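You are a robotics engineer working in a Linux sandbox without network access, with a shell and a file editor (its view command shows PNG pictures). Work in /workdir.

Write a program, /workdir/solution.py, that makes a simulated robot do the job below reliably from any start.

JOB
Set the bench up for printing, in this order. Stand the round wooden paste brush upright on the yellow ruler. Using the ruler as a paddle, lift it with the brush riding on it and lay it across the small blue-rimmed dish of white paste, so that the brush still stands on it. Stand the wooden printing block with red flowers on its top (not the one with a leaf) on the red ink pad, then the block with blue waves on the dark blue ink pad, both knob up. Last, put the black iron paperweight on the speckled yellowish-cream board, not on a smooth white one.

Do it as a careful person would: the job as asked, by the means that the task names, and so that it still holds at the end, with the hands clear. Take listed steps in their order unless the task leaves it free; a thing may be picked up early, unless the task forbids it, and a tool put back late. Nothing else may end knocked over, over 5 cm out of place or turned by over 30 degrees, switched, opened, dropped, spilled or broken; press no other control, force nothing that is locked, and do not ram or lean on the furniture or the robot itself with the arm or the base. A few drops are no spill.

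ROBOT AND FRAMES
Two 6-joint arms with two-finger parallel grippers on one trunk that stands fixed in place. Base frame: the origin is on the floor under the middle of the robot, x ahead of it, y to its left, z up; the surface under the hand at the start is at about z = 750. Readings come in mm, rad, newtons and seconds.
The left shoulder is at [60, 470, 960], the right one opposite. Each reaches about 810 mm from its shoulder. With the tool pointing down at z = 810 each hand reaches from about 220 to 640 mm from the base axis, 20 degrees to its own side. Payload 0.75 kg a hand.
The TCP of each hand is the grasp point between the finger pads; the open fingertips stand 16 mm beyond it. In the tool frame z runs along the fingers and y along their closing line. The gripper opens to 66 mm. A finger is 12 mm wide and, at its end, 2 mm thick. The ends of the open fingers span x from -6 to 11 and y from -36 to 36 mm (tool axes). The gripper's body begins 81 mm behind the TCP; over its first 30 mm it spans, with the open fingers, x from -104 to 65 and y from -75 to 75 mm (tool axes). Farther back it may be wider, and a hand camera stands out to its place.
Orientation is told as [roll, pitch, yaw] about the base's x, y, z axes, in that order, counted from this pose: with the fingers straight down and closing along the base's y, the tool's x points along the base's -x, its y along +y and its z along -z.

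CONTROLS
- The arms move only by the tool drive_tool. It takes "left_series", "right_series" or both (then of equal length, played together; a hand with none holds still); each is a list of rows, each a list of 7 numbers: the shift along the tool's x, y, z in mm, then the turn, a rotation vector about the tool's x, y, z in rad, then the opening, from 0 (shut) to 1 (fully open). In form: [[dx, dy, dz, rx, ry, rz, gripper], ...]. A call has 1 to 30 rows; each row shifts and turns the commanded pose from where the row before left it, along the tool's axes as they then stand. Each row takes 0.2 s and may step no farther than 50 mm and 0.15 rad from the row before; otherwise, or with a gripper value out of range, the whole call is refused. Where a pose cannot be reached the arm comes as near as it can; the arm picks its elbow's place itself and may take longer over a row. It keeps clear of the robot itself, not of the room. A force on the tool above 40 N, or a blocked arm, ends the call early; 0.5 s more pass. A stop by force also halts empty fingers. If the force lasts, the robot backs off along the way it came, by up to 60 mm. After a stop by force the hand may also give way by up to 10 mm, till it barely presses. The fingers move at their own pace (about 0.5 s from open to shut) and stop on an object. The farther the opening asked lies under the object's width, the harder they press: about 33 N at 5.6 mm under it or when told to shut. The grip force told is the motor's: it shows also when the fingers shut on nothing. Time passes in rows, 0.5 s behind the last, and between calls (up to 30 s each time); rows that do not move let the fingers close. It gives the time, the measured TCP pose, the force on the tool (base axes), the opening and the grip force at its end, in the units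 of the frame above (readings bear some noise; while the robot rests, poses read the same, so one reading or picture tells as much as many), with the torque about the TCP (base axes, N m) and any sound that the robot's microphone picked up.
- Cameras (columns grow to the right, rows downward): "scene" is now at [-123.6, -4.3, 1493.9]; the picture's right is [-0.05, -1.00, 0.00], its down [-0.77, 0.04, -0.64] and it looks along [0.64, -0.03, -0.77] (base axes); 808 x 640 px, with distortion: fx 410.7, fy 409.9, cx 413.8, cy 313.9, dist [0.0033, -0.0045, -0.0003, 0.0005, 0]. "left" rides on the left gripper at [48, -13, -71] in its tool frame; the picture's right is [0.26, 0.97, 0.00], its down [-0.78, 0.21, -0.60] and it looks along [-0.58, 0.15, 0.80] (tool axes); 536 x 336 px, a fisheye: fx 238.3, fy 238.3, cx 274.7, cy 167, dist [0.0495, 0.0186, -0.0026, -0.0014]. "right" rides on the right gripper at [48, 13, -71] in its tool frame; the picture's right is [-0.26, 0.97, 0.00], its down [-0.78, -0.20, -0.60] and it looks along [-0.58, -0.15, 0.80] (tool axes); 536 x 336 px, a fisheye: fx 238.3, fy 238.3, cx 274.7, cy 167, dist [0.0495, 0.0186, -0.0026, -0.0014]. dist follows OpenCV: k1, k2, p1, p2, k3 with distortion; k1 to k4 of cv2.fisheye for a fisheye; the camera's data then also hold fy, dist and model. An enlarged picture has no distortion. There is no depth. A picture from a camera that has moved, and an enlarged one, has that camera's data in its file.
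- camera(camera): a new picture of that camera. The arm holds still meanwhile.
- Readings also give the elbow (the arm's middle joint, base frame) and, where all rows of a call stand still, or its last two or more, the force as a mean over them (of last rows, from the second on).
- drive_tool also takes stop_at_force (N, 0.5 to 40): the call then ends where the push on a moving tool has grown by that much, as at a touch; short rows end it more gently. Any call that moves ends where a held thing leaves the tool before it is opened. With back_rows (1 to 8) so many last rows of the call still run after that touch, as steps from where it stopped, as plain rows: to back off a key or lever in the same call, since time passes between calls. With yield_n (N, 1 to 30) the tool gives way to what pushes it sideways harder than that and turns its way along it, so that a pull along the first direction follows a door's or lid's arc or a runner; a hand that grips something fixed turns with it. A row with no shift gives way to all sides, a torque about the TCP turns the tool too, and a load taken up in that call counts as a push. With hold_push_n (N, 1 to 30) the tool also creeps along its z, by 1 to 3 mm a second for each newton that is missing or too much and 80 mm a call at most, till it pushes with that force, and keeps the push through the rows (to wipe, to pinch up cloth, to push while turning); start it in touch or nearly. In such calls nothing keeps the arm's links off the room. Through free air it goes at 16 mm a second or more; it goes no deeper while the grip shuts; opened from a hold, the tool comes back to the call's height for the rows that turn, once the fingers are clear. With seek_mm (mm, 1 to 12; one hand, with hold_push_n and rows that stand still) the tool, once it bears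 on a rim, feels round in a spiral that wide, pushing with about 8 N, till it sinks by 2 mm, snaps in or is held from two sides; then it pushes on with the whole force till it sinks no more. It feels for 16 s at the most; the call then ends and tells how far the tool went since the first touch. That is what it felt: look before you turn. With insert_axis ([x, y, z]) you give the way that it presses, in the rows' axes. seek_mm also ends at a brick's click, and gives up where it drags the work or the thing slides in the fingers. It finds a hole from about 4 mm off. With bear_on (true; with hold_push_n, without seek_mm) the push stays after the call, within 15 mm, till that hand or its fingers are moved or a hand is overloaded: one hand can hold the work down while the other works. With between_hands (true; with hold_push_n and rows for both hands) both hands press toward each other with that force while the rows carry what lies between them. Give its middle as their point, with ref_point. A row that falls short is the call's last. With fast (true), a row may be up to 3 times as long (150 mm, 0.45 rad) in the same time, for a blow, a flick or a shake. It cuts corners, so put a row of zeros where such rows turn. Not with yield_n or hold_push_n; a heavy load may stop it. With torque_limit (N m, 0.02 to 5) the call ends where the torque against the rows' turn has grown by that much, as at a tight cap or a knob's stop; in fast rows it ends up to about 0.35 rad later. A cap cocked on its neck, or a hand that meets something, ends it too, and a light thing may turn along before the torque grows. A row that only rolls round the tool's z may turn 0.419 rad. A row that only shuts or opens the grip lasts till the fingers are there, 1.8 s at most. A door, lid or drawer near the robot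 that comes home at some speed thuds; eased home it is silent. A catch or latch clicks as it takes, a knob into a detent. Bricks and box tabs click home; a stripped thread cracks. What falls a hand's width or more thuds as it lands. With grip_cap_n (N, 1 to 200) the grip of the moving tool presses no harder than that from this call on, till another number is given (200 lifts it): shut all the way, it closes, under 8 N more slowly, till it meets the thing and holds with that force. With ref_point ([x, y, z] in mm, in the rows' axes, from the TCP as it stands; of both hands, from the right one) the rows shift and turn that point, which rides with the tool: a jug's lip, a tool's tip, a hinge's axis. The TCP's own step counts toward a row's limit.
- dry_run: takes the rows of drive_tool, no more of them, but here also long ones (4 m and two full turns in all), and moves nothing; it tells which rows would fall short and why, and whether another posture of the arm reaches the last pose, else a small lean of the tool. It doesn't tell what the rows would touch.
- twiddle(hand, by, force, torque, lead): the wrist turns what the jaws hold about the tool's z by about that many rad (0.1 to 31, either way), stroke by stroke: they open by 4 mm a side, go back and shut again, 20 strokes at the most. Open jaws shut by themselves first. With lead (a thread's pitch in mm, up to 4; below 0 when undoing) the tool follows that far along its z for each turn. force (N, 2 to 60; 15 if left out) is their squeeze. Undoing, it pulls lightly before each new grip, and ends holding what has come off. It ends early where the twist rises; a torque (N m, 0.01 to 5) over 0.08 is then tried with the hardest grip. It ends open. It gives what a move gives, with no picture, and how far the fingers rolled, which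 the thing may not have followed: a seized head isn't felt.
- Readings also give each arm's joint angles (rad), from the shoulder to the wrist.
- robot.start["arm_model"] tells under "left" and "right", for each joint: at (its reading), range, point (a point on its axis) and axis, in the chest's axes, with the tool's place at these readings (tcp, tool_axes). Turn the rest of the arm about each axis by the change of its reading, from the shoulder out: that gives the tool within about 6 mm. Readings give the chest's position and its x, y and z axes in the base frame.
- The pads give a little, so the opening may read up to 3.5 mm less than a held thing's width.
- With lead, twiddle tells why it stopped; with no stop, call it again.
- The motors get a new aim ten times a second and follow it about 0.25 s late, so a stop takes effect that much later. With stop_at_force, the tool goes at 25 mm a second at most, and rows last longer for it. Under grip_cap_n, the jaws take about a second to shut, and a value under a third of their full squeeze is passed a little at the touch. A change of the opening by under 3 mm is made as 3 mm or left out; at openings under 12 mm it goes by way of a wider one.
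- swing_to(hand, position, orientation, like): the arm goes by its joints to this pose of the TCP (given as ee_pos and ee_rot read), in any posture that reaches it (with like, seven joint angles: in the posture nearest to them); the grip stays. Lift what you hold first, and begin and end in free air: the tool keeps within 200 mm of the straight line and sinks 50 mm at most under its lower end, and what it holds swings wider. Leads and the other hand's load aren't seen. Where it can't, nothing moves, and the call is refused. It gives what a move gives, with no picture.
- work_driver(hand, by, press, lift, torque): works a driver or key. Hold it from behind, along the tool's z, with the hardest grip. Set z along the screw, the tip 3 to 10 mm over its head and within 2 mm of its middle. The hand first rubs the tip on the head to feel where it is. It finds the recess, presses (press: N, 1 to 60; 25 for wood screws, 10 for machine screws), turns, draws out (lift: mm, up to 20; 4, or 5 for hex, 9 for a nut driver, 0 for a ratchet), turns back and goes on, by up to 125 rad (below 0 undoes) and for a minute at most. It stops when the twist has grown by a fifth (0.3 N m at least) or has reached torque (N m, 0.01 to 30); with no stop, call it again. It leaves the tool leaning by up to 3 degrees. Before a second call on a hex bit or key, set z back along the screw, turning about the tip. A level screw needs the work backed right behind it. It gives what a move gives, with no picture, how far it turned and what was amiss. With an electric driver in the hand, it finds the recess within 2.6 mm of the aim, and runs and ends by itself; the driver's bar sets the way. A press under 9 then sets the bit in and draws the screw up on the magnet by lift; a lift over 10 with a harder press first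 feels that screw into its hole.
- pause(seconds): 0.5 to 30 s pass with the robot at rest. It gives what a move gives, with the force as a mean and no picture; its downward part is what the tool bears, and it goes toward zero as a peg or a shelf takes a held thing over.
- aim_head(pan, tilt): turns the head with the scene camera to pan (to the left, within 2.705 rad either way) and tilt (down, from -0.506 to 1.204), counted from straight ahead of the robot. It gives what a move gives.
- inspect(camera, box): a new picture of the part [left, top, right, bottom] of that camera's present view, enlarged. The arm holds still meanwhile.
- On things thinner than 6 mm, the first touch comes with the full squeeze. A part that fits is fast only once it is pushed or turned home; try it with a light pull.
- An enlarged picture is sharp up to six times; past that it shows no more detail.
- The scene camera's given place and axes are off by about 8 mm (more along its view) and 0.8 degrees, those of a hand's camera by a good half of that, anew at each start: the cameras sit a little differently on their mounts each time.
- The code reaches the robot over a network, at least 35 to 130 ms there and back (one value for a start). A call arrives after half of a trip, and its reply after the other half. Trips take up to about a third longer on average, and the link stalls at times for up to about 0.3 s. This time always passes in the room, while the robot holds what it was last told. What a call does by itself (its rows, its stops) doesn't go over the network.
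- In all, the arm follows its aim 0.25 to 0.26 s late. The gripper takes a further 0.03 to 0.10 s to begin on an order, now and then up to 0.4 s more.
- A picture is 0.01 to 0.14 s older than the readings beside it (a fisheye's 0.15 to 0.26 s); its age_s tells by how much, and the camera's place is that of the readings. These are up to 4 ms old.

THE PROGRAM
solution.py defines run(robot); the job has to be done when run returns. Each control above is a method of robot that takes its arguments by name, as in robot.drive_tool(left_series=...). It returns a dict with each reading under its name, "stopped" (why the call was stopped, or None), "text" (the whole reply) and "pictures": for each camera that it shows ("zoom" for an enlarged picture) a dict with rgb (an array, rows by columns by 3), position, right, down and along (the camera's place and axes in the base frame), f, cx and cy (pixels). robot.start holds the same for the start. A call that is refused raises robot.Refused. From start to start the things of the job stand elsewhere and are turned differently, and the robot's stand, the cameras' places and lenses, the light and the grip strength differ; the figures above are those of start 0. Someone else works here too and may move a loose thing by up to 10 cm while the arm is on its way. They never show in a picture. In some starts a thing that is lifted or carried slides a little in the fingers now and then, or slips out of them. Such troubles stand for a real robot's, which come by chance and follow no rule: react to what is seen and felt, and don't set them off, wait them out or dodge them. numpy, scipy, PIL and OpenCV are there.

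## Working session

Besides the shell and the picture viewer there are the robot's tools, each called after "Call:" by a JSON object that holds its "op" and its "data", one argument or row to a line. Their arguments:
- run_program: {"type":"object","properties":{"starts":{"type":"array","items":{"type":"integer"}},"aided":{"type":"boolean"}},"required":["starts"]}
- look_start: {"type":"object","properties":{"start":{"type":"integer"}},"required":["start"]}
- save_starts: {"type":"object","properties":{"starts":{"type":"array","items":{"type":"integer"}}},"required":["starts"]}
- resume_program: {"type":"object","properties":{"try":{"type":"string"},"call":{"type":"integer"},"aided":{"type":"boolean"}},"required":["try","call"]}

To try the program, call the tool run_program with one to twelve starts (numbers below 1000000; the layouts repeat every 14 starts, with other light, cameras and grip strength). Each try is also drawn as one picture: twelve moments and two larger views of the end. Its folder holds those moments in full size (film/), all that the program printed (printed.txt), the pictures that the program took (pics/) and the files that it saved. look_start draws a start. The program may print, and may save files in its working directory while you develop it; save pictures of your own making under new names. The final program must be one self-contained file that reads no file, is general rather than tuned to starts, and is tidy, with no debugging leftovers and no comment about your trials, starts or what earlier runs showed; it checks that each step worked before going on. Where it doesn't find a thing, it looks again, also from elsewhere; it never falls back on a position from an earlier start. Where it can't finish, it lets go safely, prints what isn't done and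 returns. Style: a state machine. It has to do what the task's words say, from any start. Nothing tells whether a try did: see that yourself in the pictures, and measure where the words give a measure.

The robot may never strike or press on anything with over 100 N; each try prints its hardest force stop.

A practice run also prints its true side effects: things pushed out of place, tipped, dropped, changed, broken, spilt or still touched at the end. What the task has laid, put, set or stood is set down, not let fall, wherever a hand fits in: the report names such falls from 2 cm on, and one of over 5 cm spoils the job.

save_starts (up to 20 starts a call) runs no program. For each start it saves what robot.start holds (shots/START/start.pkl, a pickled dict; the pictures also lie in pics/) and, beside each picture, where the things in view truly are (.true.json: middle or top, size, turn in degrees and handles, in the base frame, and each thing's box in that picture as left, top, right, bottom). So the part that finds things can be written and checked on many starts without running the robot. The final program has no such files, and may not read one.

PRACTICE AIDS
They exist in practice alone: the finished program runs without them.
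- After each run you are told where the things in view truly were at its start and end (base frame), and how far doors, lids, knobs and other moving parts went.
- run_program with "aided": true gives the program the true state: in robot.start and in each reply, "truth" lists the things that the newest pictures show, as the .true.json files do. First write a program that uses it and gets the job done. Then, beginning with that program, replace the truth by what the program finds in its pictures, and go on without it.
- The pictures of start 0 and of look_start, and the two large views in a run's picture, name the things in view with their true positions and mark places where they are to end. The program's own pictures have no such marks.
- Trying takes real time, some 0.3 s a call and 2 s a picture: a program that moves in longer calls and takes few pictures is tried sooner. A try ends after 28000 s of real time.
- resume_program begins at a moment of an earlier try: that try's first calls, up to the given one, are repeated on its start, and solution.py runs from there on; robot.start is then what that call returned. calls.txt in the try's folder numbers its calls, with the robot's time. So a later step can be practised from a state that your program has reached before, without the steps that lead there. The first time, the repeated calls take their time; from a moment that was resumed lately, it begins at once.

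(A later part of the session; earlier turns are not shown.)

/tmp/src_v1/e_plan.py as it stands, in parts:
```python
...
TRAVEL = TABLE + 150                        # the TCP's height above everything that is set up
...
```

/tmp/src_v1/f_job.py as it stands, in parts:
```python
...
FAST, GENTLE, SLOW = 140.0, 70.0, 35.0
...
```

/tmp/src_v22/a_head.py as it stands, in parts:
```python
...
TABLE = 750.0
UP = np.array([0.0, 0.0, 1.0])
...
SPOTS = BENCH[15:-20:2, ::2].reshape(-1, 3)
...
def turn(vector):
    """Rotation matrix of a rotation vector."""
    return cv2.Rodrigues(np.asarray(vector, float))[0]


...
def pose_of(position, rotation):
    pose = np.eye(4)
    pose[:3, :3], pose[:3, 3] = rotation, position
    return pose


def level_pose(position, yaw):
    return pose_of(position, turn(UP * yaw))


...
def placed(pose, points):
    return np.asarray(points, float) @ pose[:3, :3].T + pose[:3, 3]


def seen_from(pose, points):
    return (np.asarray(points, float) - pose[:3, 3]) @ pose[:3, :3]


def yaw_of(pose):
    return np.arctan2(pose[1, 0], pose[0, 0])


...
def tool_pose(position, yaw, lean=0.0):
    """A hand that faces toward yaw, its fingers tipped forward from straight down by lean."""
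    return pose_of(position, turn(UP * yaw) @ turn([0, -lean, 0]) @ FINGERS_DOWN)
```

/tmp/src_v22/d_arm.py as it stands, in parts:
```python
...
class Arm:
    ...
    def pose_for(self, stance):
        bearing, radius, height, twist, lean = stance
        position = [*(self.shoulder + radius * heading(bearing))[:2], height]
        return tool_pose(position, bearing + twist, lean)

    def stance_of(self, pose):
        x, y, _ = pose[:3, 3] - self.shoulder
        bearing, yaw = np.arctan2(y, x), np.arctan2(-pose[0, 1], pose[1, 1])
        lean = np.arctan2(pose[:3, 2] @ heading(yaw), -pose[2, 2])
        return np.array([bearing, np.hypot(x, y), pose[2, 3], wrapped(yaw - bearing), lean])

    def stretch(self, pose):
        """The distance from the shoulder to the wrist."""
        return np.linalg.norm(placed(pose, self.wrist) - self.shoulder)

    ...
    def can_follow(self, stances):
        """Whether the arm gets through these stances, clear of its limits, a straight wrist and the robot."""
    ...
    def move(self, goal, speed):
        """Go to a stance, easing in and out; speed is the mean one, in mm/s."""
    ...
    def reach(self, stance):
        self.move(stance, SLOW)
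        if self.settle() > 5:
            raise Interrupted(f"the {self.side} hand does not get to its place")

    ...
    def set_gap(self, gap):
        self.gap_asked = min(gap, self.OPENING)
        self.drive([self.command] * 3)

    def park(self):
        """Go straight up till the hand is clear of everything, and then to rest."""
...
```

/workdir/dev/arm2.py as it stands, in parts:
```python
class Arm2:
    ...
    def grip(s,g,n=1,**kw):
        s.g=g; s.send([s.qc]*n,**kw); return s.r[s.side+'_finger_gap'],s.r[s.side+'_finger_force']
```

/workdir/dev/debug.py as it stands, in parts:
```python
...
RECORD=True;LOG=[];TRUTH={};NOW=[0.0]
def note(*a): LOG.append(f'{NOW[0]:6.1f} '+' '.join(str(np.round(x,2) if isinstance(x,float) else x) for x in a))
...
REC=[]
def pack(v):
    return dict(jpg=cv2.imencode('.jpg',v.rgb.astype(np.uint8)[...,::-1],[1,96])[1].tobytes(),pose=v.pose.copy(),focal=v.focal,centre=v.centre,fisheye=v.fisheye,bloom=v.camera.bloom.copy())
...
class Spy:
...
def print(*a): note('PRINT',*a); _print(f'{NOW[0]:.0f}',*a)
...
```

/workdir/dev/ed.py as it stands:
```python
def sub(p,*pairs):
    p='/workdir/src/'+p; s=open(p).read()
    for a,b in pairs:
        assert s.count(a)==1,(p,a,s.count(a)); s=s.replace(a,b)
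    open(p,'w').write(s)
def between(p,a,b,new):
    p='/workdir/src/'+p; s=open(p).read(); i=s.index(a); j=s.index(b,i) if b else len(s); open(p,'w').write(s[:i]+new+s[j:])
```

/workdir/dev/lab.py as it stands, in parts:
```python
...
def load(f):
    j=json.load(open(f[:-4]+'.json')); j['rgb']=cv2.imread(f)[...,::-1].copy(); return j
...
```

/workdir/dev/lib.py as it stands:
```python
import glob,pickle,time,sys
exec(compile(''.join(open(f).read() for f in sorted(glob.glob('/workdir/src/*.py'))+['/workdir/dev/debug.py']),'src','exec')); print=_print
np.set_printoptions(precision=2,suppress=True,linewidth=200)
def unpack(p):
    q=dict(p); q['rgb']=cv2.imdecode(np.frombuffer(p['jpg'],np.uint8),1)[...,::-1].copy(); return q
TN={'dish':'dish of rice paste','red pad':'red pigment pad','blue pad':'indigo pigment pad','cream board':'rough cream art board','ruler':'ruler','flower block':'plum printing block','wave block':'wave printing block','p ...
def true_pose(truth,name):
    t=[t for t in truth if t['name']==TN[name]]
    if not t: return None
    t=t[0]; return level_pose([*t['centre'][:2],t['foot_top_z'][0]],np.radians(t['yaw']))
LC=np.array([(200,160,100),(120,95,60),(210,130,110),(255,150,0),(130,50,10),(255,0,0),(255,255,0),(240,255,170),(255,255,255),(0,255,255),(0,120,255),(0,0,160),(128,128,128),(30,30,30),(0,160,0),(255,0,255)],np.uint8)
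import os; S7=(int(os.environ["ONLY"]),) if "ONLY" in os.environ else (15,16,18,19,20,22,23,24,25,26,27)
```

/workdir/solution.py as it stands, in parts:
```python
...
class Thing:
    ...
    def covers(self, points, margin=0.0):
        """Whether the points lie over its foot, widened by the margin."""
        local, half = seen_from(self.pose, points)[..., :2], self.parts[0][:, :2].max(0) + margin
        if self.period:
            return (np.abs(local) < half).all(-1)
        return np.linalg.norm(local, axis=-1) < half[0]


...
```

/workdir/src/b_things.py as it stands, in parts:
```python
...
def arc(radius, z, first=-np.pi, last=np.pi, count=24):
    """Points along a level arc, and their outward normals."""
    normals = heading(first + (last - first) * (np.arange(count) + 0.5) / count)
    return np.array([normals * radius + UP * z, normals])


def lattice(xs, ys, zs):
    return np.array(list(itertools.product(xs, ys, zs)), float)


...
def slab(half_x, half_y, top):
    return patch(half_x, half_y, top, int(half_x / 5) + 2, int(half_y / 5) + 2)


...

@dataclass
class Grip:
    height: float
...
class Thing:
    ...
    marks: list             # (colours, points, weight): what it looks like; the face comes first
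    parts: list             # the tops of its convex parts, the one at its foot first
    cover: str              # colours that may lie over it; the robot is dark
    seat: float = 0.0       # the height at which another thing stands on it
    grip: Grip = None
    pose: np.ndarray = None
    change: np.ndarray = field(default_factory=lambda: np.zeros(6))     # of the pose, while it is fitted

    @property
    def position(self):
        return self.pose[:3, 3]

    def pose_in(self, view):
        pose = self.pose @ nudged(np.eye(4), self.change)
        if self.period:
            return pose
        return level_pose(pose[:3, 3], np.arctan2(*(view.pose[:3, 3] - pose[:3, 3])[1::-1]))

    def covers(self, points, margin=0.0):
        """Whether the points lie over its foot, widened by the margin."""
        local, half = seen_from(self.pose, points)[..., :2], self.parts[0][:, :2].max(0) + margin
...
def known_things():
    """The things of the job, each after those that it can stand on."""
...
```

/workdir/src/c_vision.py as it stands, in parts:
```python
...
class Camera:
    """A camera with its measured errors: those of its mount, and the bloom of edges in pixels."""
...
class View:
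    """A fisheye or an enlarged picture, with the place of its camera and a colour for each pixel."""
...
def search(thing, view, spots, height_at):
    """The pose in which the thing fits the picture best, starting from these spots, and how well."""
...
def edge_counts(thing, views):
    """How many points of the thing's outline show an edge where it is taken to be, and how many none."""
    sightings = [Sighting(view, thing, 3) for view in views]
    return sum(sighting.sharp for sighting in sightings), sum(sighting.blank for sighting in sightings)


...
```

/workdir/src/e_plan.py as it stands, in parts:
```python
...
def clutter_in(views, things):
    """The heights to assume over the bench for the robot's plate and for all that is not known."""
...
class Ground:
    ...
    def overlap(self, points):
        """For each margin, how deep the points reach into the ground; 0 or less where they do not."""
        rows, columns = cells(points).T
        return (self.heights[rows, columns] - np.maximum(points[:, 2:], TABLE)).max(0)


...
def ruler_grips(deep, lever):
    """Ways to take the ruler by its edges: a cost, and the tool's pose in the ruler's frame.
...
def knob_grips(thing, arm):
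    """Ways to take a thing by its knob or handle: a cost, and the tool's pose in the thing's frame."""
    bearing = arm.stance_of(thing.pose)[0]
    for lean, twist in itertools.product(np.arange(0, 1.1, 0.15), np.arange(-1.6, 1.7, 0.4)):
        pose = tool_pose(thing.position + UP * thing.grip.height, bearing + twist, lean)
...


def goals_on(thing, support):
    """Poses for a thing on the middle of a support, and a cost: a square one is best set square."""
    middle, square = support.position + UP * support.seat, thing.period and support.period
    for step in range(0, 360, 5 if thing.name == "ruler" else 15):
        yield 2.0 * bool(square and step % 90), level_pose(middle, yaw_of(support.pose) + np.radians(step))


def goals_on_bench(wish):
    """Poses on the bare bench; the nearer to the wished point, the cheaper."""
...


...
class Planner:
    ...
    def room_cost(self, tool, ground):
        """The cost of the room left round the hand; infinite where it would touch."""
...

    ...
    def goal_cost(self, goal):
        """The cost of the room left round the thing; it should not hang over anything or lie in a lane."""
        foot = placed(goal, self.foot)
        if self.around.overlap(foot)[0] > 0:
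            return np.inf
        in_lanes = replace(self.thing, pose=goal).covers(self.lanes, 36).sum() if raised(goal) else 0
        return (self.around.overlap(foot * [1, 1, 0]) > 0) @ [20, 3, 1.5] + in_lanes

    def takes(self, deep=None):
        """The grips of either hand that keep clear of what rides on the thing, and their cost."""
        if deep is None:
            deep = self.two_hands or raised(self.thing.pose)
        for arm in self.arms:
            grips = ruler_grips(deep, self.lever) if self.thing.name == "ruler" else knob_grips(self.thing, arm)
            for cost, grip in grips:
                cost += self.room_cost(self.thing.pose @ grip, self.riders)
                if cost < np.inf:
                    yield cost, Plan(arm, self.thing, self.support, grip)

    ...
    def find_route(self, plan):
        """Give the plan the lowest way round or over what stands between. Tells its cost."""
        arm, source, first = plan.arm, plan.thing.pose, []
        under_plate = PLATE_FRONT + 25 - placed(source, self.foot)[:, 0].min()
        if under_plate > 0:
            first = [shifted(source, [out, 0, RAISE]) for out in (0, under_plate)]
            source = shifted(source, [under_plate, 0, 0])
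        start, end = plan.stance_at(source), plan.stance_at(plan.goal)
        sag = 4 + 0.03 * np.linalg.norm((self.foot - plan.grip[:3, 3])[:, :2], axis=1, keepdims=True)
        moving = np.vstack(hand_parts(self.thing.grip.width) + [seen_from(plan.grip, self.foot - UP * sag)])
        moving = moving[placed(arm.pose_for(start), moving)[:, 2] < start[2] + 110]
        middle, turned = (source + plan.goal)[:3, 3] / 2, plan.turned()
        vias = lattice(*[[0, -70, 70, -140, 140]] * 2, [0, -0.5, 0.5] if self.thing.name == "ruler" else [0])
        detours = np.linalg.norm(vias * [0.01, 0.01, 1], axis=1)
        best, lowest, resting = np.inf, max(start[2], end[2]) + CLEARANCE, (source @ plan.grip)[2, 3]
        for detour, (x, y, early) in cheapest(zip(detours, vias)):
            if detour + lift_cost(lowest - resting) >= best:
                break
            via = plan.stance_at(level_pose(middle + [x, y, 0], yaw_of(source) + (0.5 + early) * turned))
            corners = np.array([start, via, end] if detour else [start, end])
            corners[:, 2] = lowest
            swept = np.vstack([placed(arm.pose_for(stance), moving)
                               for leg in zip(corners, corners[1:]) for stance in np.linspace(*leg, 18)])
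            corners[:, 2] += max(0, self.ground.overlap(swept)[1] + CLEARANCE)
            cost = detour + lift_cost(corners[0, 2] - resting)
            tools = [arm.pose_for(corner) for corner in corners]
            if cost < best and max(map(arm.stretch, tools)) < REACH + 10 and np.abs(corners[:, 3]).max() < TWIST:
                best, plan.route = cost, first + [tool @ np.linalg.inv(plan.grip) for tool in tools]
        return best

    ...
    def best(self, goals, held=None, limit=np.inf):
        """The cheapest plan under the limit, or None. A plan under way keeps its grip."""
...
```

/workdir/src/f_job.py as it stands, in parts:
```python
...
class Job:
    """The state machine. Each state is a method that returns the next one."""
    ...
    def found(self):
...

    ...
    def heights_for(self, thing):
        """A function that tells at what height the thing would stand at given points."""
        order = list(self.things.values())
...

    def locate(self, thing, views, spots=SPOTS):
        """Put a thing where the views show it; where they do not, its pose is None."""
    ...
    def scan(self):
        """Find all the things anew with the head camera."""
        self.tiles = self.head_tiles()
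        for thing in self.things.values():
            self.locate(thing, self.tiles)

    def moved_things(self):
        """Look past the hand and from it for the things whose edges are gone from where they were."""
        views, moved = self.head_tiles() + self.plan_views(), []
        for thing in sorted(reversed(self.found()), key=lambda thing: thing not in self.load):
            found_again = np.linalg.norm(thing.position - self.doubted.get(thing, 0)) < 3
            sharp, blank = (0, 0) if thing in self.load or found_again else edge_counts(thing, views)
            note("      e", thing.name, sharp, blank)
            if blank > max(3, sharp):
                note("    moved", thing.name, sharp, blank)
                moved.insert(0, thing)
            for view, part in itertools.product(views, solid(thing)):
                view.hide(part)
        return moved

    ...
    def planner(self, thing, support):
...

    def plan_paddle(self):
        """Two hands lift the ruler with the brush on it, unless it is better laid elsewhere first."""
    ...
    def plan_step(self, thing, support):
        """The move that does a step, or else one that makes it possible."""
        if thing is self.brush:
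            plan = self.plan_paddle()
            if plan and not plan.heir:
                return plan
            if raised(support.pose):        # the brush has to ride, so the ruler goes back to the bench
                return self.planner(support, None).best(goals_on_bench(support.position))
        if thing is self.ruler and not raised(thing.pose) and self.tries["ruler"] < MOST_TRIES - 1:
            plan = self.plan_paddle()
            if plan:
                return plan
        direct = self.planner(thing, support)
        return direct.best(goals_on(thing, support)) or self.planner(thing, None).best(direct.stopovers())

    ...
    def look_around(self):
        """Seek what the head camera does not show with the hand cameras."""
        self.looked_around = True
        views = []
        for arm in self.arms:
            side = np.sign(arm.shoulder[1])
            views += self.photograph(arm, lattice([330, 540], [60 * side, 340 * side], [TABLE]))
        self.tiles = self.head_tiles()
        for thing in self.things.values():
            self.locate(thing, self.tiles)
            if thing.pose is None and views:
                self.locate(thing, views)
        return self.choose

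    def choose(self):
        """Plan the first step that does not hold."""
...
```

```bash
cd /workdir/dev; cat > tmp.py <<'E'
from ed import *
sub('e_plan.py',("@ [20, 3, 1.5] + in_lanes","@ [20, 3, 1.5] + 0.5 * in_lanes"))
E
python tmp.py; for s in 18 27; do (OMP_NUM_THREADS=1 ONLY=$s python off.py > /tmp/off_$s.txt 2>&1 &) ; done; sleep 5; while pgrep -f off.py >/dev/null; do sleep 2; done; cat /tmp/off_18.txt /tmp/off_27.txt
```

```text
18 4 43 c22 ruler r lean0.00 tw0.8,0.5 s454,506 h20 n2 d30 STOP[290. -50.] 90 | c12 ruler r lean0.33 tw0.7,-0.2 s310,374 h43 n2 d-148 + ruler l lean0.00 tw-0.5,-0.5 s513,513 d62 | c5 flowe r lean0.30 tw-0.4,0.2 s311,505 h33 n2 L198 over0 | c5 wave  r lean0.60 tw-0.4,-0.2 s356,504 h33 n2 L164 over0 | c2 paper l lean0.45 tw0.4,-0.0 s306,500 h17 n2 L296 over0
27 13 48 c28 ruler l lean0.00 tw-0.8,-0.5 s507,523 h39 n4 d-50 STOP[290. -50.] -90 | c16 ruler l lean-0.33 tw2.6,1.9 s398,427 h47 n2 d-130 + ruler r lean0.00 tw0.6,0.6 s436,436 d50 | c4 flowe r lean0.00 tw-0.4,0.5 s278,506 h33 n2 L281 over0 | c4 wave  r lean0.45 tw-0.0,-0.4 s380,490 h33 n2 L122 over0 | c2 paper l lean0.15 tw-0.0,-0.2 s350,481 h17 n3 L299 over0
```

```bash
cd /workdir; n=0; for d in runs/01[0-7]_* runs/021_* runs/022_*; do [ -f $d/log.txt ] || continue; n=$((n+1)); awk -v d=$d '/STEP/{s=$0} /plan /{p=$0} /INJECTED/{inj=$1} /PRINT.*(left the tool|does not hold|slipped)/{ if ($1-inj>3 && $1-last>5) print d, $1, substr(p,9,60), "|", substr($0,14,50); last=$1}' $d/log.txt; done; echo $n runs
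```

```text
runs/011_start1 231.0  plan left 9.8 [ -0.97 441.9  766.    -0.51   0.  ] [ -1.01  | In state carry: stopped in row 6 (left hand): the 
runs/011_start1 275.4  plan left 12.8 [ -0.97 439.99 766.    -0.51   0.  ] [ -1.01 | In state carry: stopped in row 7 (left hand): the 
runs/011_start9 305.6  plan left 18.8 [ -1.06 423.16 766.    -0.5    0.  ] [ -0.78 | In state carry: stopped in row 9 (left hand): the 
runs/014_start101 333.1  plan 8.5 ruler l lean0.00 tw2.6,2.0 s414,471 h41 n2 d110 +  | In state let_go: stopped in row 2 (right hand): th
runs/014_start101 693.4  plan 5.6 ruler l lean0.00 tw-0.5,-1.1 s428,479 h41 n2 d95 | In state carry: stopped in row 12 (left hand): the
runs/014_start105 573.1  plan 2.0 paper l lean0.15 tw-0.0,-0.2 s358,495 h17 n2 | In state carry: stopped in row 1 (left hand): the 
runs/014_start105 604.4  plan 2.0 paper l lean0.15 tw-0.0,-0.2 s361,495 h17 n2 | In state carry: stopped in row 2 (left hand): the 
runs/017_start101 194.4  plan 19.7 ruler l lean0.00 tw-0.6,-0.6 s493,426 h20 n2 d62  | In state carry: stopped in row 1 (left hand): the 
runs/017_start114 542.2  plan 1.8 paper l lean0.00 tw-0.0,-0.1 s385,479 h17 n2 | In state carry: stopped in row 11 (left hand): the
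runs/021_start141 459.0  plan 2.4 paper l lean0.00 tw1.2,0.5 s383,386 h17 n4 | In state carry: stopped in row 9 (left hand): the 
runs/021_start145 347.0  plan 18.7 ruler r lean0.33 tw0.8,-0.6 s276,425 h51 n3 d-148 | In state hand_over: stopped in row 4 (left hand): 
runs/022_start143 614.2  plan 1.8 wave  r lean0.60 tw-0.0,0.3 s459,486 h33 n2 | In state carry: stopped in row 3 (right hand): the
runs/022_start147 530.7  plan 1.2 paper l lean0.15 tw-0.0,-0.0 s345,494 h17 n2 | In state carry: stopped in row 8 (left hand): the 
runs/022_start153 302.8  plan 0.4 brush l lean0.15 tw0.2,0.2 s502,497 h45 n2 | In state set_down: stopped in row 2 (left hand): t
58 runs
```

```bash
cd /workdir
rm -rf /tmp/src_v23; cp -r src /tmp/src_v23
for d in 018_start134 018_start137 022_start152; do grep -h "after drop" runs/$d/log.txt | tail -1 | cut -c1-200; done
cd dev; cat > t21.py <<'E'
from lib import *
ims=[]
for d in ('018_start134','018_start137','022_start152'):
    r=[r for r in pickle.load(open(f'/workdir/runs/{d}/rec.pkl','rb')) if r['tag']=='drop'][-1]
    t=r['truth']['round paste brush']; print(t)
    v=r['views'][1]; im=cv2.imdecode(np.frombuffer(v['jpg'],np.uint8),1); L=LC[cv2.imdecode(np.frombuffer(r['labels'][1],np.uint8),0)][...,::-1]
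    c=seen_from(v['pose'],t['centre']); p=(c[:2]/c[2]*v['focal']+v['centre']).astype(int)
    crop=lambda a: cv2.getRectSubPix(np.ascontiguousarray(a),(400,300),tuple(map(float,p)))
    ims.append(np.vstack([crop(im),crop(L)]))
cv2.imwrite('/workdir/v/a.png',np.hstack(ims))
E
python t21.py
```

```text
 312.9 PRINT after drop {'round pas': ([338.0, -49.0, 775.0], 85), 'ruler': ([423.0, -67.0, 778.0], 10)} found 8
 564.0 PRINT after drop {'round pas': ([192.0, -143.0, 768.0], 95), 'ruler': ([379.0, -111.0, 751.0], 0)} found 8
 442.3 PRINT after drop {'round pas': ([330.0, -54.0, 770.0], 93), 'ruler': ([444.0, -41.0, 783.0], 12), 'wave prin': ([437.0, -193.0, 791.0], 10)} found 8
{'name': 'round paste brush', 'centre': [338.0, -49.0, 775.0], 'size': [44.0, 44.0, 94.0], 'yaw': -8.0, 'tilt': 85, 'foot_top_z': [742.0, 809.0]}
{'name': 'round paste brush', 'centre': [192.0, -143.0, 768.0], 'size': [44.0, 44.0, 94.0], 'yaw': -168.0, 'tilt': 95, 'foot_top_z': [738.0, 798.0]}
{'name': 'round paste brush', 'centre': [330.0, -54.0, 770.0], 'size': [44.0, 44.0, 94.0], 'yaw': 117.0, 'tilt': 93, 'foot_top_z': [737.0, 803.0]}
```

View /workdir/v/a.png

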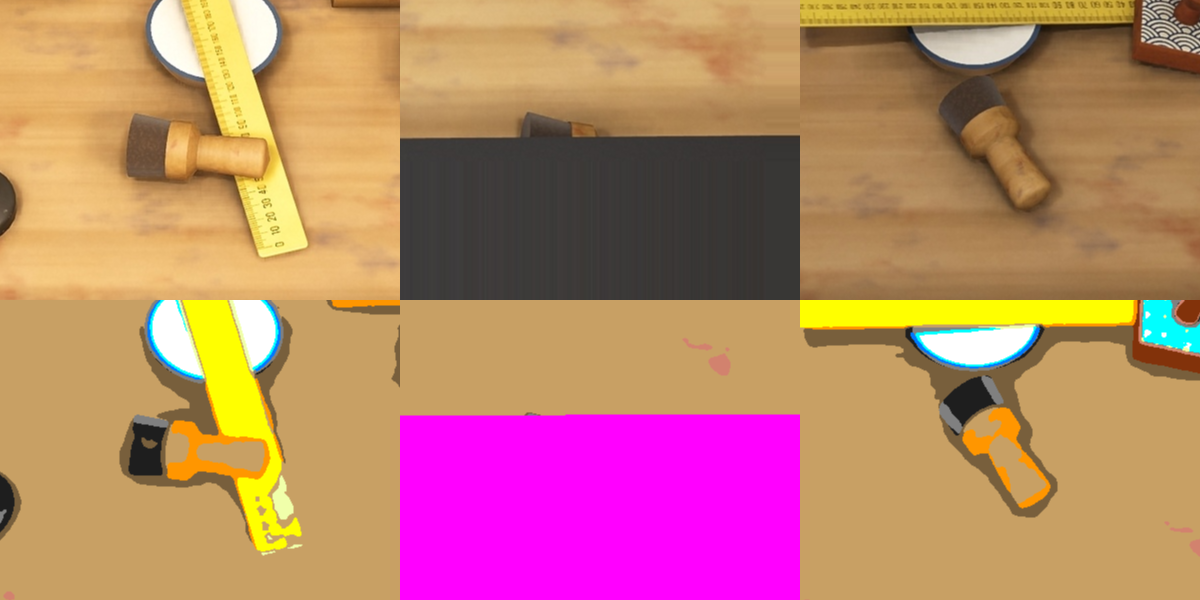

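```bash
cd /workdir/dev; cat > tmp.py <<'E'
from ed import *
sub('b_things.py',("""@dataclass
class Step:""","""def on_its_side(brush):
    \"\"\"What the fallen brush looks like. The origin is under its bristles, and x runs along its handle.\"\"\"
    bristles = lattice([-8, -3, 3, 8], [-14, -7, 0, 7, 14], [21])
    handle = np.vstack([lattice([17, 24], [-16, -8, 8, 16], [20]), lattice(range(35, 80, 8), [-10, 10], [19])])
    marks = [("dark grey", bristles, 0.5), ("amber", handle, 0.5), ("dark grey", handle, -0.5),
             ("dark grey", arc(36, 21)[0], -0.7)]
    return replace(brush, period=2 * np.pi, marks=marks, parts=[slab(82, 22, 42)])


FALLEN = pose_of([-12, 0, 22], turn([0, 1.62, 0]))      # the brush's own pose in that frame


@dataclass
class Step:"""),
("""    def pose_in(self, view):""","""    @property
    def fallen(self):
        return self.pose[2, 2] < 0.5

    def pose_in(self, view):"""))
sub('e_plan.py',("""def goals_on(thing, support):""","""def righting_grips(thing):
    \"\"\"Ways to take the fallen brush so that the hand can turn it upright: a cost, and the tool's pose.\"\"\"
    for lean, yaw in itertools.product((0.9, 1.05), (0, np.pi)):
        yield 0, tool_pose(UP * thing.grip.height, yaw, lean * np.cos(yaw)) @ level_pose(-UP * 6, 0)


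def goals_on(thing, support):"""),
("""            grips = ruler_grips(deep, self.lever) if self.thing.name == "ruler" else knob_grips(self.thing, arm)
""","""            if self.thing.name == "ruler":
                grips = ruler_grips(deep, self.lever)
            else:
                grips = righting_grips(self.thing) if self.thing.fallen else knob_grips(self.thing, arm)
"""),
("yaw_of(source) + (0.5 + early) * turned))","yaw_of(plan.goal) + (early - 0.5) * turned))"))
sub('f_job.py',("""            sharp, blank = (0, 0) if thing in self.load or found_again else edge_counts(thing, views)
""","""            sharp, blank = (0, 0) if thing in self.load or thing.fallen or found_again else edge_counts(thing, views)
"""),
("""        for thing in self.things.values():
            self.locate(thing, self.tiles)

    def moved_things""","""        for thing in self.things.values():
            self.locate(thing, self.tiles)
        self.seek_fallen_brush()

    def seek_fallen_brush(self):
        look, heights = on_its_side(self.brush), self.heights_for(self.brush)
        pose, score = max((search(look, view, SPOTS, heights) for view in self.tiles), key=lambda pair: pair[1])
        note("    fallen", round(score, 2), pose is not None and (pose @ FALLEN)[:3, 2:].T)
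        if self.brush.pose is None and score > 0.6:
            self.brush.pose = pose @ FALLEN

    def moved_things"""),
("""        if thing is self.brush:
            plan = self.plan_paddle()""","""        if thing.fallen:
            return self.planner(thing, None).best(goals_on_bench(thing.position))
        if thing is self.brush:
            plan = self.plan_paddle()"""))
E
python tmp.py
cat > exp5.py <<'E'

# ---- practice only: tip the brush over, let the job stand it up, again and again
def run(robot):
    global RECORD; RECORD=False
    spy=Spy(robot); J=spy.job=Job(spy); rng=np.random.default_rng(int(abs(robot.start['left_ee_pos'][0]*10)))
    def until(state,stop):
        while state and state!=stop:
            note('state',state.__name__)
            try: state=state()
            except Interrupted as e: print(state.__name__,e); state=J.recover
    def keep(tag):
        REC.append(dict(t=NOW[0],tag=tag,views=[pack(v) for v in J.tiles],labels=[cv2.imencode('.png',v.labels)[1].tobytes() for v in J.tiles],truth=dict(TRUTH),poses={t.name:t.pose for t in J.found()}))
        t=TRUTH['round paste brush']; b=J.brush
        print(tag,t['centre'],t['tilt'],'seen',None if b.pose is None else (placed(b.pose,UP*47).round(),'heading %.0f'%np.degrees(np.arctan2(b.pose[1,2],b.pose[0,2])) if b.fallen else 'upright'))
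    try:
        until(J.prepare,J.choose)
        for k in range(N):
            J.tries.clear(); J.clutter=clutter_in(J.tiles,J.found()); P=J.planner(J.brush,None); G=P.ground; choices=[]
            for _ in range(400):
                arm=J.arms[rng.integers(2)]; yaw=(H0+k*2*np.pi/N+rng.normal()*.2)+np.pi; at=np.array([rng.uniform(290,440),rng.uniform(-200,250),TABLE])
                if (G.overlap(at+arc(62,0)[0])[0]>0) or G.overlap(at+arc(30,0)[0])[0]>0: continue
                s=arm.stance_of(tool_pose(at+UP*62,yaw,0.75)); 
                if abs(s[3])<2.7 and arm.stretch(arm.pose_for(s))<540 and P.room_cost(arm.pose_for(s),G)<np.inf: choices.append((arm,s))
            done=False
            for arm,s in choices:
                t=arm.stance_of(J.brush.pose); a=np.array([t[0],t[1],TABLE+70,0,0]); up=lambda x:np.r_[x[:2],TRAVEL+10,x[3:]]
                if arm.stretch(arm.pose_for(up(a)))>590 or P.room_cost(arm.pose_for(a),G)==np.inf or not arm.can_follow([up(a),a,up(a),up(s),s]): continue
                arm.gap_asked=52; arm.move(up(a),FAST); arm.reach(a); arm.set_gap(0); arm.move(up(a),GENTLE); arm.move(up(s),FAST); arm.move(s,GENTLE); arm.set_gap(60); arm.park(); done=True; break
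            if not done: print('no tip',k); continue
            J.scan(); keep('tipped')
            if J.brush.pose is None or not J.brush.fallen: break
            for _ in range(2):
                J.clutter=clutter_in(J.tiles,J.found()); J.plan=J.plan_step(J.brush,J.ruler)
                if not J.plan: print('no plan'); return
                until(J.approach,J.choose); keep('righted')
                if J.brush.pose is None: return
                if not J.brush.fallen: break
    finally:
        open('log.txt','w').write('\n'.join(LOG)+'\n'); pickle.dump(REC,open('rec.pkl','wb'))
N=4; H0=0.8
E
cat > t22.py <<'E'
from lib import *
def mk(r):
    V=[]
    for v,l in zip(r['views'],r['labels']):
        w=View.__new__(View); w.camera=Camera('scene'); w.camera.bloom[:]=v['bloom']; w.told=w.pose=v['pose']; w.slack=np.zeros(6); w.joints=None; w.focal,w.centre,w.fisheye=v['focal'],v['centre'],None
        w.rgb=unpack(v)['rgb'].astype(np.float32); w.labels=cv2.imdecode(np.frombuffer(l,np.uint8),0); V.append(w)
    return V
class J0(Job):
    def __init__(s): s.things={t.name:t for t in known_things()}; s.load={}; s.brush=s.things['brush']
for d in sorted(sum((glob.glob('/workdir/runs/'+a+'*') for a in sys.argv[1:]),[])):
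    for r in pickle.load(open(d+'/rec.pkl','rb')):
        if 'labels' not in r or len(r['views'])!=3 or r['tag']=='track': continue
        J=J0(); J.tiles=V=mk(r); t=r['truth']['round paste brush']
        for n,p in r['poses'].items():
            if n!='brush': J.things[n].pose=p
        h=J.heights_for(J.brush); up=max((search(J.brush,v,SPOTS,h) for v in V),key=lambda p:p[1]); ly=max((search(on_its_side(J.brush),v,SPOTS,h) for v in V),key=lambda p:p[1])
        print(d[14:],t['tilt'],'up %.2f ly %.2f'%(up[1],ly[1]),(placed(ly[0]@FALLEN,UP*47)-t['centre']).round(),'%.0f'%np.degrees(yaw_of(ly[0])),t['yaw'])
E
python t22.py 018 022_start15
```

```text
018_start129 0 up 1.00 ly 0.72 [ 272. -429.  -52.] -106 -1.0
018_start133 0 up 0.97 ly 0.75 [-22. 357. -52.] 101 49.0
018_start133 0 up 0.97 ly 0.75 [-16. 348. -52.] 96 61.0
018_start133 0 up 0.97 ly 0.75 [-18. 351. -52.] 101 52.0
018_start134 85 up 0.68 ly 0.82 [ 5.  1. -5.] -103 -8.0
018_start136 0 up 1.00 ly 0.78 [ 12.  -1. -27.] 0 148.0
018_start137 6 up 0.93 ly 0.73 [ 17.  -3. -43.] -21 19.0
018_start137 95 up 0.47 ly 0.51 [402.  56.   2.] 61 -168.0
018_start138 0 up 1.00 ly 0.68 [ 14.  -1. -30.] -2 177.0
018_start138 0 up 0.98 ly 0.82 [ 11.  -2. -30.] -4 170.0
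022_start152 0 up 0.98 ly 0.60 [ 11.  10. -30.] -3 -140.0
022_start152 93 up 0.58 ly 0.88 [12.  3. -0.] -156 117.0
022_start153 7 up 1.00 ly 0.75 [ 12.  -4. -26.] -7 123.0
022_start153 0 up 1.00 ly 0.82 [ 13.  -2. -30.] 7 111.0
022_start153 0 up 1.00 ly 0.82 [ 13.  -3. -30.] 7 111.0
022_start153 0 up 1.00 ly 0.82 [ 13.  -3. -30.] 7 111.0
022_start153 0 up 1.00 ly 0.82 [ 13.  -2. -30.] 6 111.0
```

```bash
cd /workdir/dev; cat > tmp.py <<'E'
from ed import *
between('b_things.py',"def on_its_side","@dataclass\nclass Step",'''FALLEN = pose_of([-12, 0, 22], turn([0, 1.62, 0]))      # the brush on its side, its bristles over the origin


def on_its_side(brush):
    """What the fallen brush looks like."""
    def upper_side(radius, *levels):
        return placed(FALLEN, np.vstack([arc(radius, z, np.pi - 1.2, np.pi + 1.2, 6)[0] for z in levels]))

    handle = np.vstack([upper_side(20, 29, 36), upper_side(12, 50, 62, 74, 86)])
    marks = [("dark grey", upper_side(21, 4, 10, 16, 21), 0.6), ("amber", handle, 0.6), ("dark grey", handle, -0.5),
             ("dark grey", arc(42, 30)[0], -0.7)]
    return replace(brush, period=2 * np.pi, marks=marks, parts=[slab(82, 22, 42)])


''')
E
python tmp.py; python t22.py 018_start13 022_start152; cd ..; cat src/*.py dev/debug.py dev/exp5.py > solution.py; python -m py_compile solution.py
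```

```text
018_start133 0 up 0.97 ly 0.90 [-36. 343. -52.] 102 49.0
018_start133 0 up 0.97 ly 0.90 [-34. 340. -52.] 102 61.0
018_start133 0 up 0.97 ly 0.90 [-32. 338. -52.] 103 52.0
018_start134 85 up 0.68 ly 0.90 [ 0.  2. -5.] -94 -8.0
018_start136 0 up 1.00 ly 0.90 [-248.  191.  -52.] 179 148.0
018_start137 6 up 0.93 ly 0.74 [  2.  -2. -43.] -22 19.0
018_start137 95 up 0.47 ly 0.64 [ 31. 322.   2.] 179 -168.0
018_start138 0 up 1.00 ly 0.74 [ 407. -343.  -30.] -62 177.0
018_start138 0 up 0.98 ly 0.74 [ 291. -332.  -52.] -57 170.0
022_start152 0 up 0.98 ly 0.72 [ -9.  45. -30.] 42 -140.0
022_start152 93 up 0.58 ly 0.85 [ 0.  0. -0.] -147 117.0
```

```bash
cd /workdir/dev; cat > tmp.py <<'E'
from ed import *
sub('f_job.py',("""            self.locate(thing, self.tiles)
        self.seek_fallen_brush()
""","""            self.locate(thing, self.tiles)
"""),
("""            if thing.pose is None and views:
                self.locate(thing, views)
""","""            if thing.pose is None and views:
                self.locate(thing, views)
        if self.brush.pose is None:
            self.seek_fallen_brush()
"""))
between('f_job.py',"    def seek_fallen_brush","    def moved_things",'''    def seek_fallen_brush(self):
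        look, heights, weight = on_its_side(self.brush), self.heights_for(self.brush), self.things["paperweight"]
        spots = SPOTS if weight.pose is None else SPOTS[~weight.covers(SPOTS, 15)]
        pose, score = max((search(look, view, spots, heights) for view in self.tiles), key=lambda pair: pair[1])
        note("    fallen", round(score, 2))
        self.brush.pose = pose @ FALLEN if score > 0.75 else None

''')
E
python tmp.py; sed -i "s/            J.scan(); keep('tipped')/            J.scan()\n            if J.brush.pose is None: J.seek_fallen_brush()\n            keep('tipped')/; s/until(J.approach,J.choose); keep('righted')/until(J.approach,J.choose)\n                if J.brush.pose is None: J.seek_fallen_brush()\n                keep('righted')/" exp5.py; cd ..; cat src/*.py dev/debug.py dev/exp5.py > solution.py; python -m py_compile solution.py
```

```text
(no output)
```

Call:
{"op": "run_program", "data": {
  "starts": [154,155,157],
  "aided": true
}}

```text
start 154: the program ran to its end; ended at 188 s after 96 calls; force stops 0; side effects: paste brush tipped; picture: runs/023_start154/film.png
truly, at the start (base frame, mm): round paste brush middle [416.0, 229.0, 797.0], turned 147.0 degrees; ruler middle [320.0, -50.0, 751.0], turned -90.0 degrees; dish of rice paste middle [406.0, -27.0, 761.0], turned 89.0 degrees; plum printing block middle [275.0, -265.0, 786.0], turned 169.0 degrees; red pigment pad middle [536.0, -335.0, 759.0], turned 156.0 degrees; wave printing block middle [435.0, -198.0, 786.0], turned -100.0 degrees; indigo pigment pad middle [540.0, -160.0, 759.0], turned -90.0 degrees; iron paperweight middle [291.0, 166.0, 770.0], turned -134.0 degrees; rough cream art board middle [575.0, 253.0, 751.0], turned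 90.0 degrees; kitchen scale tare button middle [624.0, -175.0, 769.0], slid to -0.0 (shut 0.0, open 2.0); sponge middle [550.0, 115.0, 766.0]; kitchen scale middle [710.0, -120.0, 759.0], turned -90.0 degrees
truly, at the end (base frame, mm): round paste brush middle [452.0, 121.0, 770.0], turned 146.0 degrees; ruler middle [320.0, -50.0, 751.0], turned -90.0 degrees; dish of rice paste middle [406.0, -27.0, 761.0], turned 89.0 degrees; plum printing block middle [275.0, -265.0, 786.0], turned 169.0 degrees; red pigment pad middle [536.0, -335.0, 759.0], turned 156.0 degrees; wave printing block middle [435.0, -198.0, 786.0], turned -100.0 degrees; indigo pigment pad middle [540.0, -160.0, 759.0], turned -90.0 degrees; iron paperweight middle [291.0, 166.0, 770.0], turned -134.0 degrees; rough cream art board middle [575.0, 253.0, 751.0], turned 90.0 degrees; pink cards in an open sleeve middle [320.0, -600.0, 751.0], turned -90.0 degrees; blue wave gift box lid middle [540.0, -590.0, 779.0], turned -88.0 degrees; blue wave gift box middle [540.0, -590.0, 770.0], turned -88.0 degrees; blank art board middle [560.0, 560.0, 751.0], turned -87.0 degrees; wave paper offcut middle [540.0, 675.0, 750.0], turned -6.0 degrees; blank art board middle [560.0, 410.0, 751.0], turned -92.0 degrees; cream pulp coaster middle [540.0, 770.0, 751.0], turned -85.0 degrees
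truly, parts that move: kitchen scale tare button slides from 0 (shut) to 2 (open) mm: -0 at the start, -0 to -0 on the way, -0 at the end; sealer arm turns from -28 (shut) to 0 (open) degrees: -28 at the start, -28 to -28 on the way, -28 at the end; sealer timer dial turns from -60 (shut) to 60 (open) degrees: -60 at the start, -60 to -60 on the way, -60 at the end; right bench drawer slides from 0 (shut) to 360 (open) mm: 0 at the start, 0 to 0 on the way, 0 at the end
187 tipped [452.0, 121.0, 770.0] 93 seen (array([453., 117., 770.]), 'heading 50')
187 no plan

start 155: the program ran to its end; ended at 443 s after 260 calls; force stops 0; side effects: none; picture: runs/023_start155/film.png
truly, at the start (base frame, mm): round paste brush middle [422.0, 121.0, 797.0], turned 146.0 degrees; ruler middle [320.0, 18.0, 751.0], turned 95.0 degrees; dish of rice paste middle [450.0, 19.0, 761.0], turned -81.0 degrees; plum printing block middle [337.0, -239.0, 786.0], turned -152.0 degrees; red pigment pad middle [512.0, -306.0, 759.0], turned -140.0 degrees; wave printing block middle [394.0, -116.0, 786.0], turned -99.0 degrees; indigo pigment pad middle [540.0, -110.0, 759.0], turned -90.0 degrees; iron paperweight middle [234.0, 124.0, 770.0], turned -34.0 degrees; rough cream art board middle [415.0, 300.0, 751.0], turned 178.0 degrees; sponge middle [550.0, 165.0, 766.0]; kitchen scale tare button middle [624.0, -125.0, 769.0], slid to -0.0 (shut 0.0, open 2.0); pink cards in an open sleeve middle [320.0, -550.0, 751.0], turned -90.0 degrees; kitchen scale middle [710.0, -70.0, 759.0], turned -90.0 degrees; blue wave gift box lid middle [540.0, -540.0, 779.0], turned -88.0 degrees
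truly, at the end (base frame, mm): round paste brush middle [417.0, 145.0, 797.0], turned -130.0 degrees; ruler middle [320.0, 18.0, 751.0], turned 95.0 degrees; dish of rice paste middle [506.0, 2.0, 761.0], turned -80.0 degrees; plum printing block middle [337.0, -239.0, 786.0], turned -152.0 degrees; red pigment pad middle [512.0, -306.0, 759.0], turned -140.0 degrees; wave printing block middle [394.0, -116.0, 786.0], turned -99.0 degrees; indigo pigment pad middle [540.0, -110.0, 759.0], turned -90.0 degrees; iron paperweight middle [234.0, 124.0, 770.0], turned -34.0 degrees; rough cream art board middle [415.0, 300.0, 751.0], turned 178.0 degrees; pink cards in an open sleeve middle [320.0, -550.0, 751.0], turned -90.0 degrees; blue wave gift box lid middle [540.0, -540.0, 779.0], turned -88.0 degrees; blue wave gift box middle [540.0, -540.0, 770.0], turned -88.0 degrees; blank art board middle [560.0, 460.0, 751.0], turned -92.0 degrees; blank art board middle [560.0, 610.0, 751.0], turned -87.0 degrees; wave paper offcut middle [540.0, 725.0, 750.0], turned -6.0 degrees; cream pulp coaster middle [540.0, 820.0, 751.0], turned -85.0 degrees
truly, parts that move: kitchen scale tare button slides from 0 (shut) to 2 (open) mm: -0 at the start, -0 to -0 on the way, -0 at the end; sealer arm turns from -28 (shut) to 0 (open) degrees: -28 at the start, -28 to -28 on the way, -28 at the end; sealer timer dial turns from -60 (shut) to 60 (open) degrees: -60 at the start, -60 to -60 on the way, -60 at the end; right bench drawer slides from 0 (shut) to 360 (open) mm: 0 at the start, 0 to 0 on the way, 0 at the end; middle bench drawer slides from 0 (shut) to 360 (open) mm: 0 at the start, 0 to 0 on the way, 0 at the end
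185 tipped [409.0, 171.0, 770.0] 93 seen (array([401., 179., 770.]), 'heading 53')
246 righted [396.0, 145.0, 797.0] 0 seen (array([392., 150., 797.]), 'upright')
279 tipped [394.0, 135.0, 770.0] 93 seen (array([386., 139., 770.]), 'heading 154')
342 righted [437.0, 144.0, 797.0] 0 seen (array([432., 150., 797.]), 'upright')
377 tipped [393.0, 132.0, 770.0] 93 seen (array([385., 137., 770.]), 'heading -134')
442 righted [417.0, 145.0, 797.0] 0 seen (array([412., 150., 797.]), 'upright')
442 no tip 3

start 157: the program ran to its end; ended at 393 s after 222 calls; force stops 0; side effects: paste brush tipped; picture: runs/023_start157/film.png
truly, at the start (base frame, mm): round paste brush middle [363.0, 190.0, 797.0], turned 7.0 degrees; ruler middle [258.0, -38.0, 751.0], turned 80.0 degrees; dish of rice paste middle [388.0, 55.0, 761.0], turned -162.0 degrees; plum printing block middle [346.0, -323.0, 786.0], turned 46.0 degrees; red pigment pad middle [511.0, -266.0, 759.0], turned -6.0 degrees; wave printing block middle [351.0, -192.0, 786.0], turned 68.0 degrees; indigo pigment pad middle [540.0, -110.0, 759.0], turned -90.0 degrees; iron paperweight middle [411.0, 302.0, 770.0], turned 155.0 degrees; rough cream art board middle [555.0, 310.0, 751.0], turned -88.0 degrees; kitchen scale tare button middle [624.0, -125.0, 769.0], slid to -0.0 (shut 0.0, open 2.0); sponge middle [550.0, 165.0, 766.0]; kitchen scale middle [710.0, -70.0, 759.0], turned -90.0 degrees; blue wave gift box lid middle [540.0, -540.0, 779.0], turned -88.0 degrees
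truly, at the end (base frame, mm): round paste brush middle [277.0, 231.0, 770.0], turned -35.0 degrees; ruler middle [258.0, -38.0, 751.0], turned 80.0 degrees; dish of rice paste middle [388.0, 55.0, 761.0], turned -162.0 degrees; plum printing block middle [346.0, -323.0, 786.0], turned 46.0 degrees; red pigment pad middle [511.0, -266.0, 759.0], turned -6.0 degrees; wave printing block middle [351.0, -192.0, 786.0], turned 68.0 degrees; indigo pigment pad middle [540.0, -110.0, 759.0], turned -90.0 degrees; iron paperweight middle [411.0, 302.0, 770.0], turned 155.0 degrees; rough cream art board middle [555.0, 310.0, 751.0], turned -88.0 degrees; pink cards in an open sleeve middle [320.0, -550.0, 751.0], turned -90.0 degrees; blue wave gift box lid middle [540.0, -540.0, 779.0], turned -88.0 degrees; blue wave gift box middle [540.0, -540.0, 770.0], turned -88.0 degrees; blank art board middle [560.0, 610.0, 751.0], turned -87.0 degrees; blank art board middle [560.0, 460.0, 751.0], turned -92.0 degrees; wave paper offcut middle [540.0, 725.0, 750.0], turned -6.0 degrees; cream pulp coaster middle [540.0, 820.0, 751.0], turned -85.0 degrees
truly, parts that move: kitchen scale tare button slides from 0 (shut) to 2 (open) mm: -0 at the start, -0 to -0 on the way, -0 at the end; middle bench drawer slides from 0 (shut) to 360 (open) mm: 0 at the start, 0 to 0 on the way, 0 at the end; right bench drawer slides from 0 (shut) to 360 (open) mm: 0 at the start, 0 to 0 on the way, 0 at the end; sealer arm turns from -28 (shut) to 0 (open) degrees: -28 at the start, -28 to -28 on the way, -28 at the end; sealer timer dial turns from -60 (shut) to 60 (open) degrees: -60 at the start, -60 to -60 on the way, -60 at the end
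190 tipped [383.0, 216.0, 770.0] 93 seen (array([379., 214., 770.]), 'heading 36')
252 righted [353.0, 198.0, 797.0] 0 seen (array([350., 196., 797.]), 'upright')
286 tipped [346.0, 212.0, 770.0] 93 seen (array([341., 209., 770.]), 'heading 122')
358 righted [356.0, 198.0, 797.0] 0 seen (array([353., 196., 797.]), 'upright')
392 tipped [277.0, 231.0, 770.0] 93 seen (array([272., 228., 770.]), 'heading -124')
392 no plan
```

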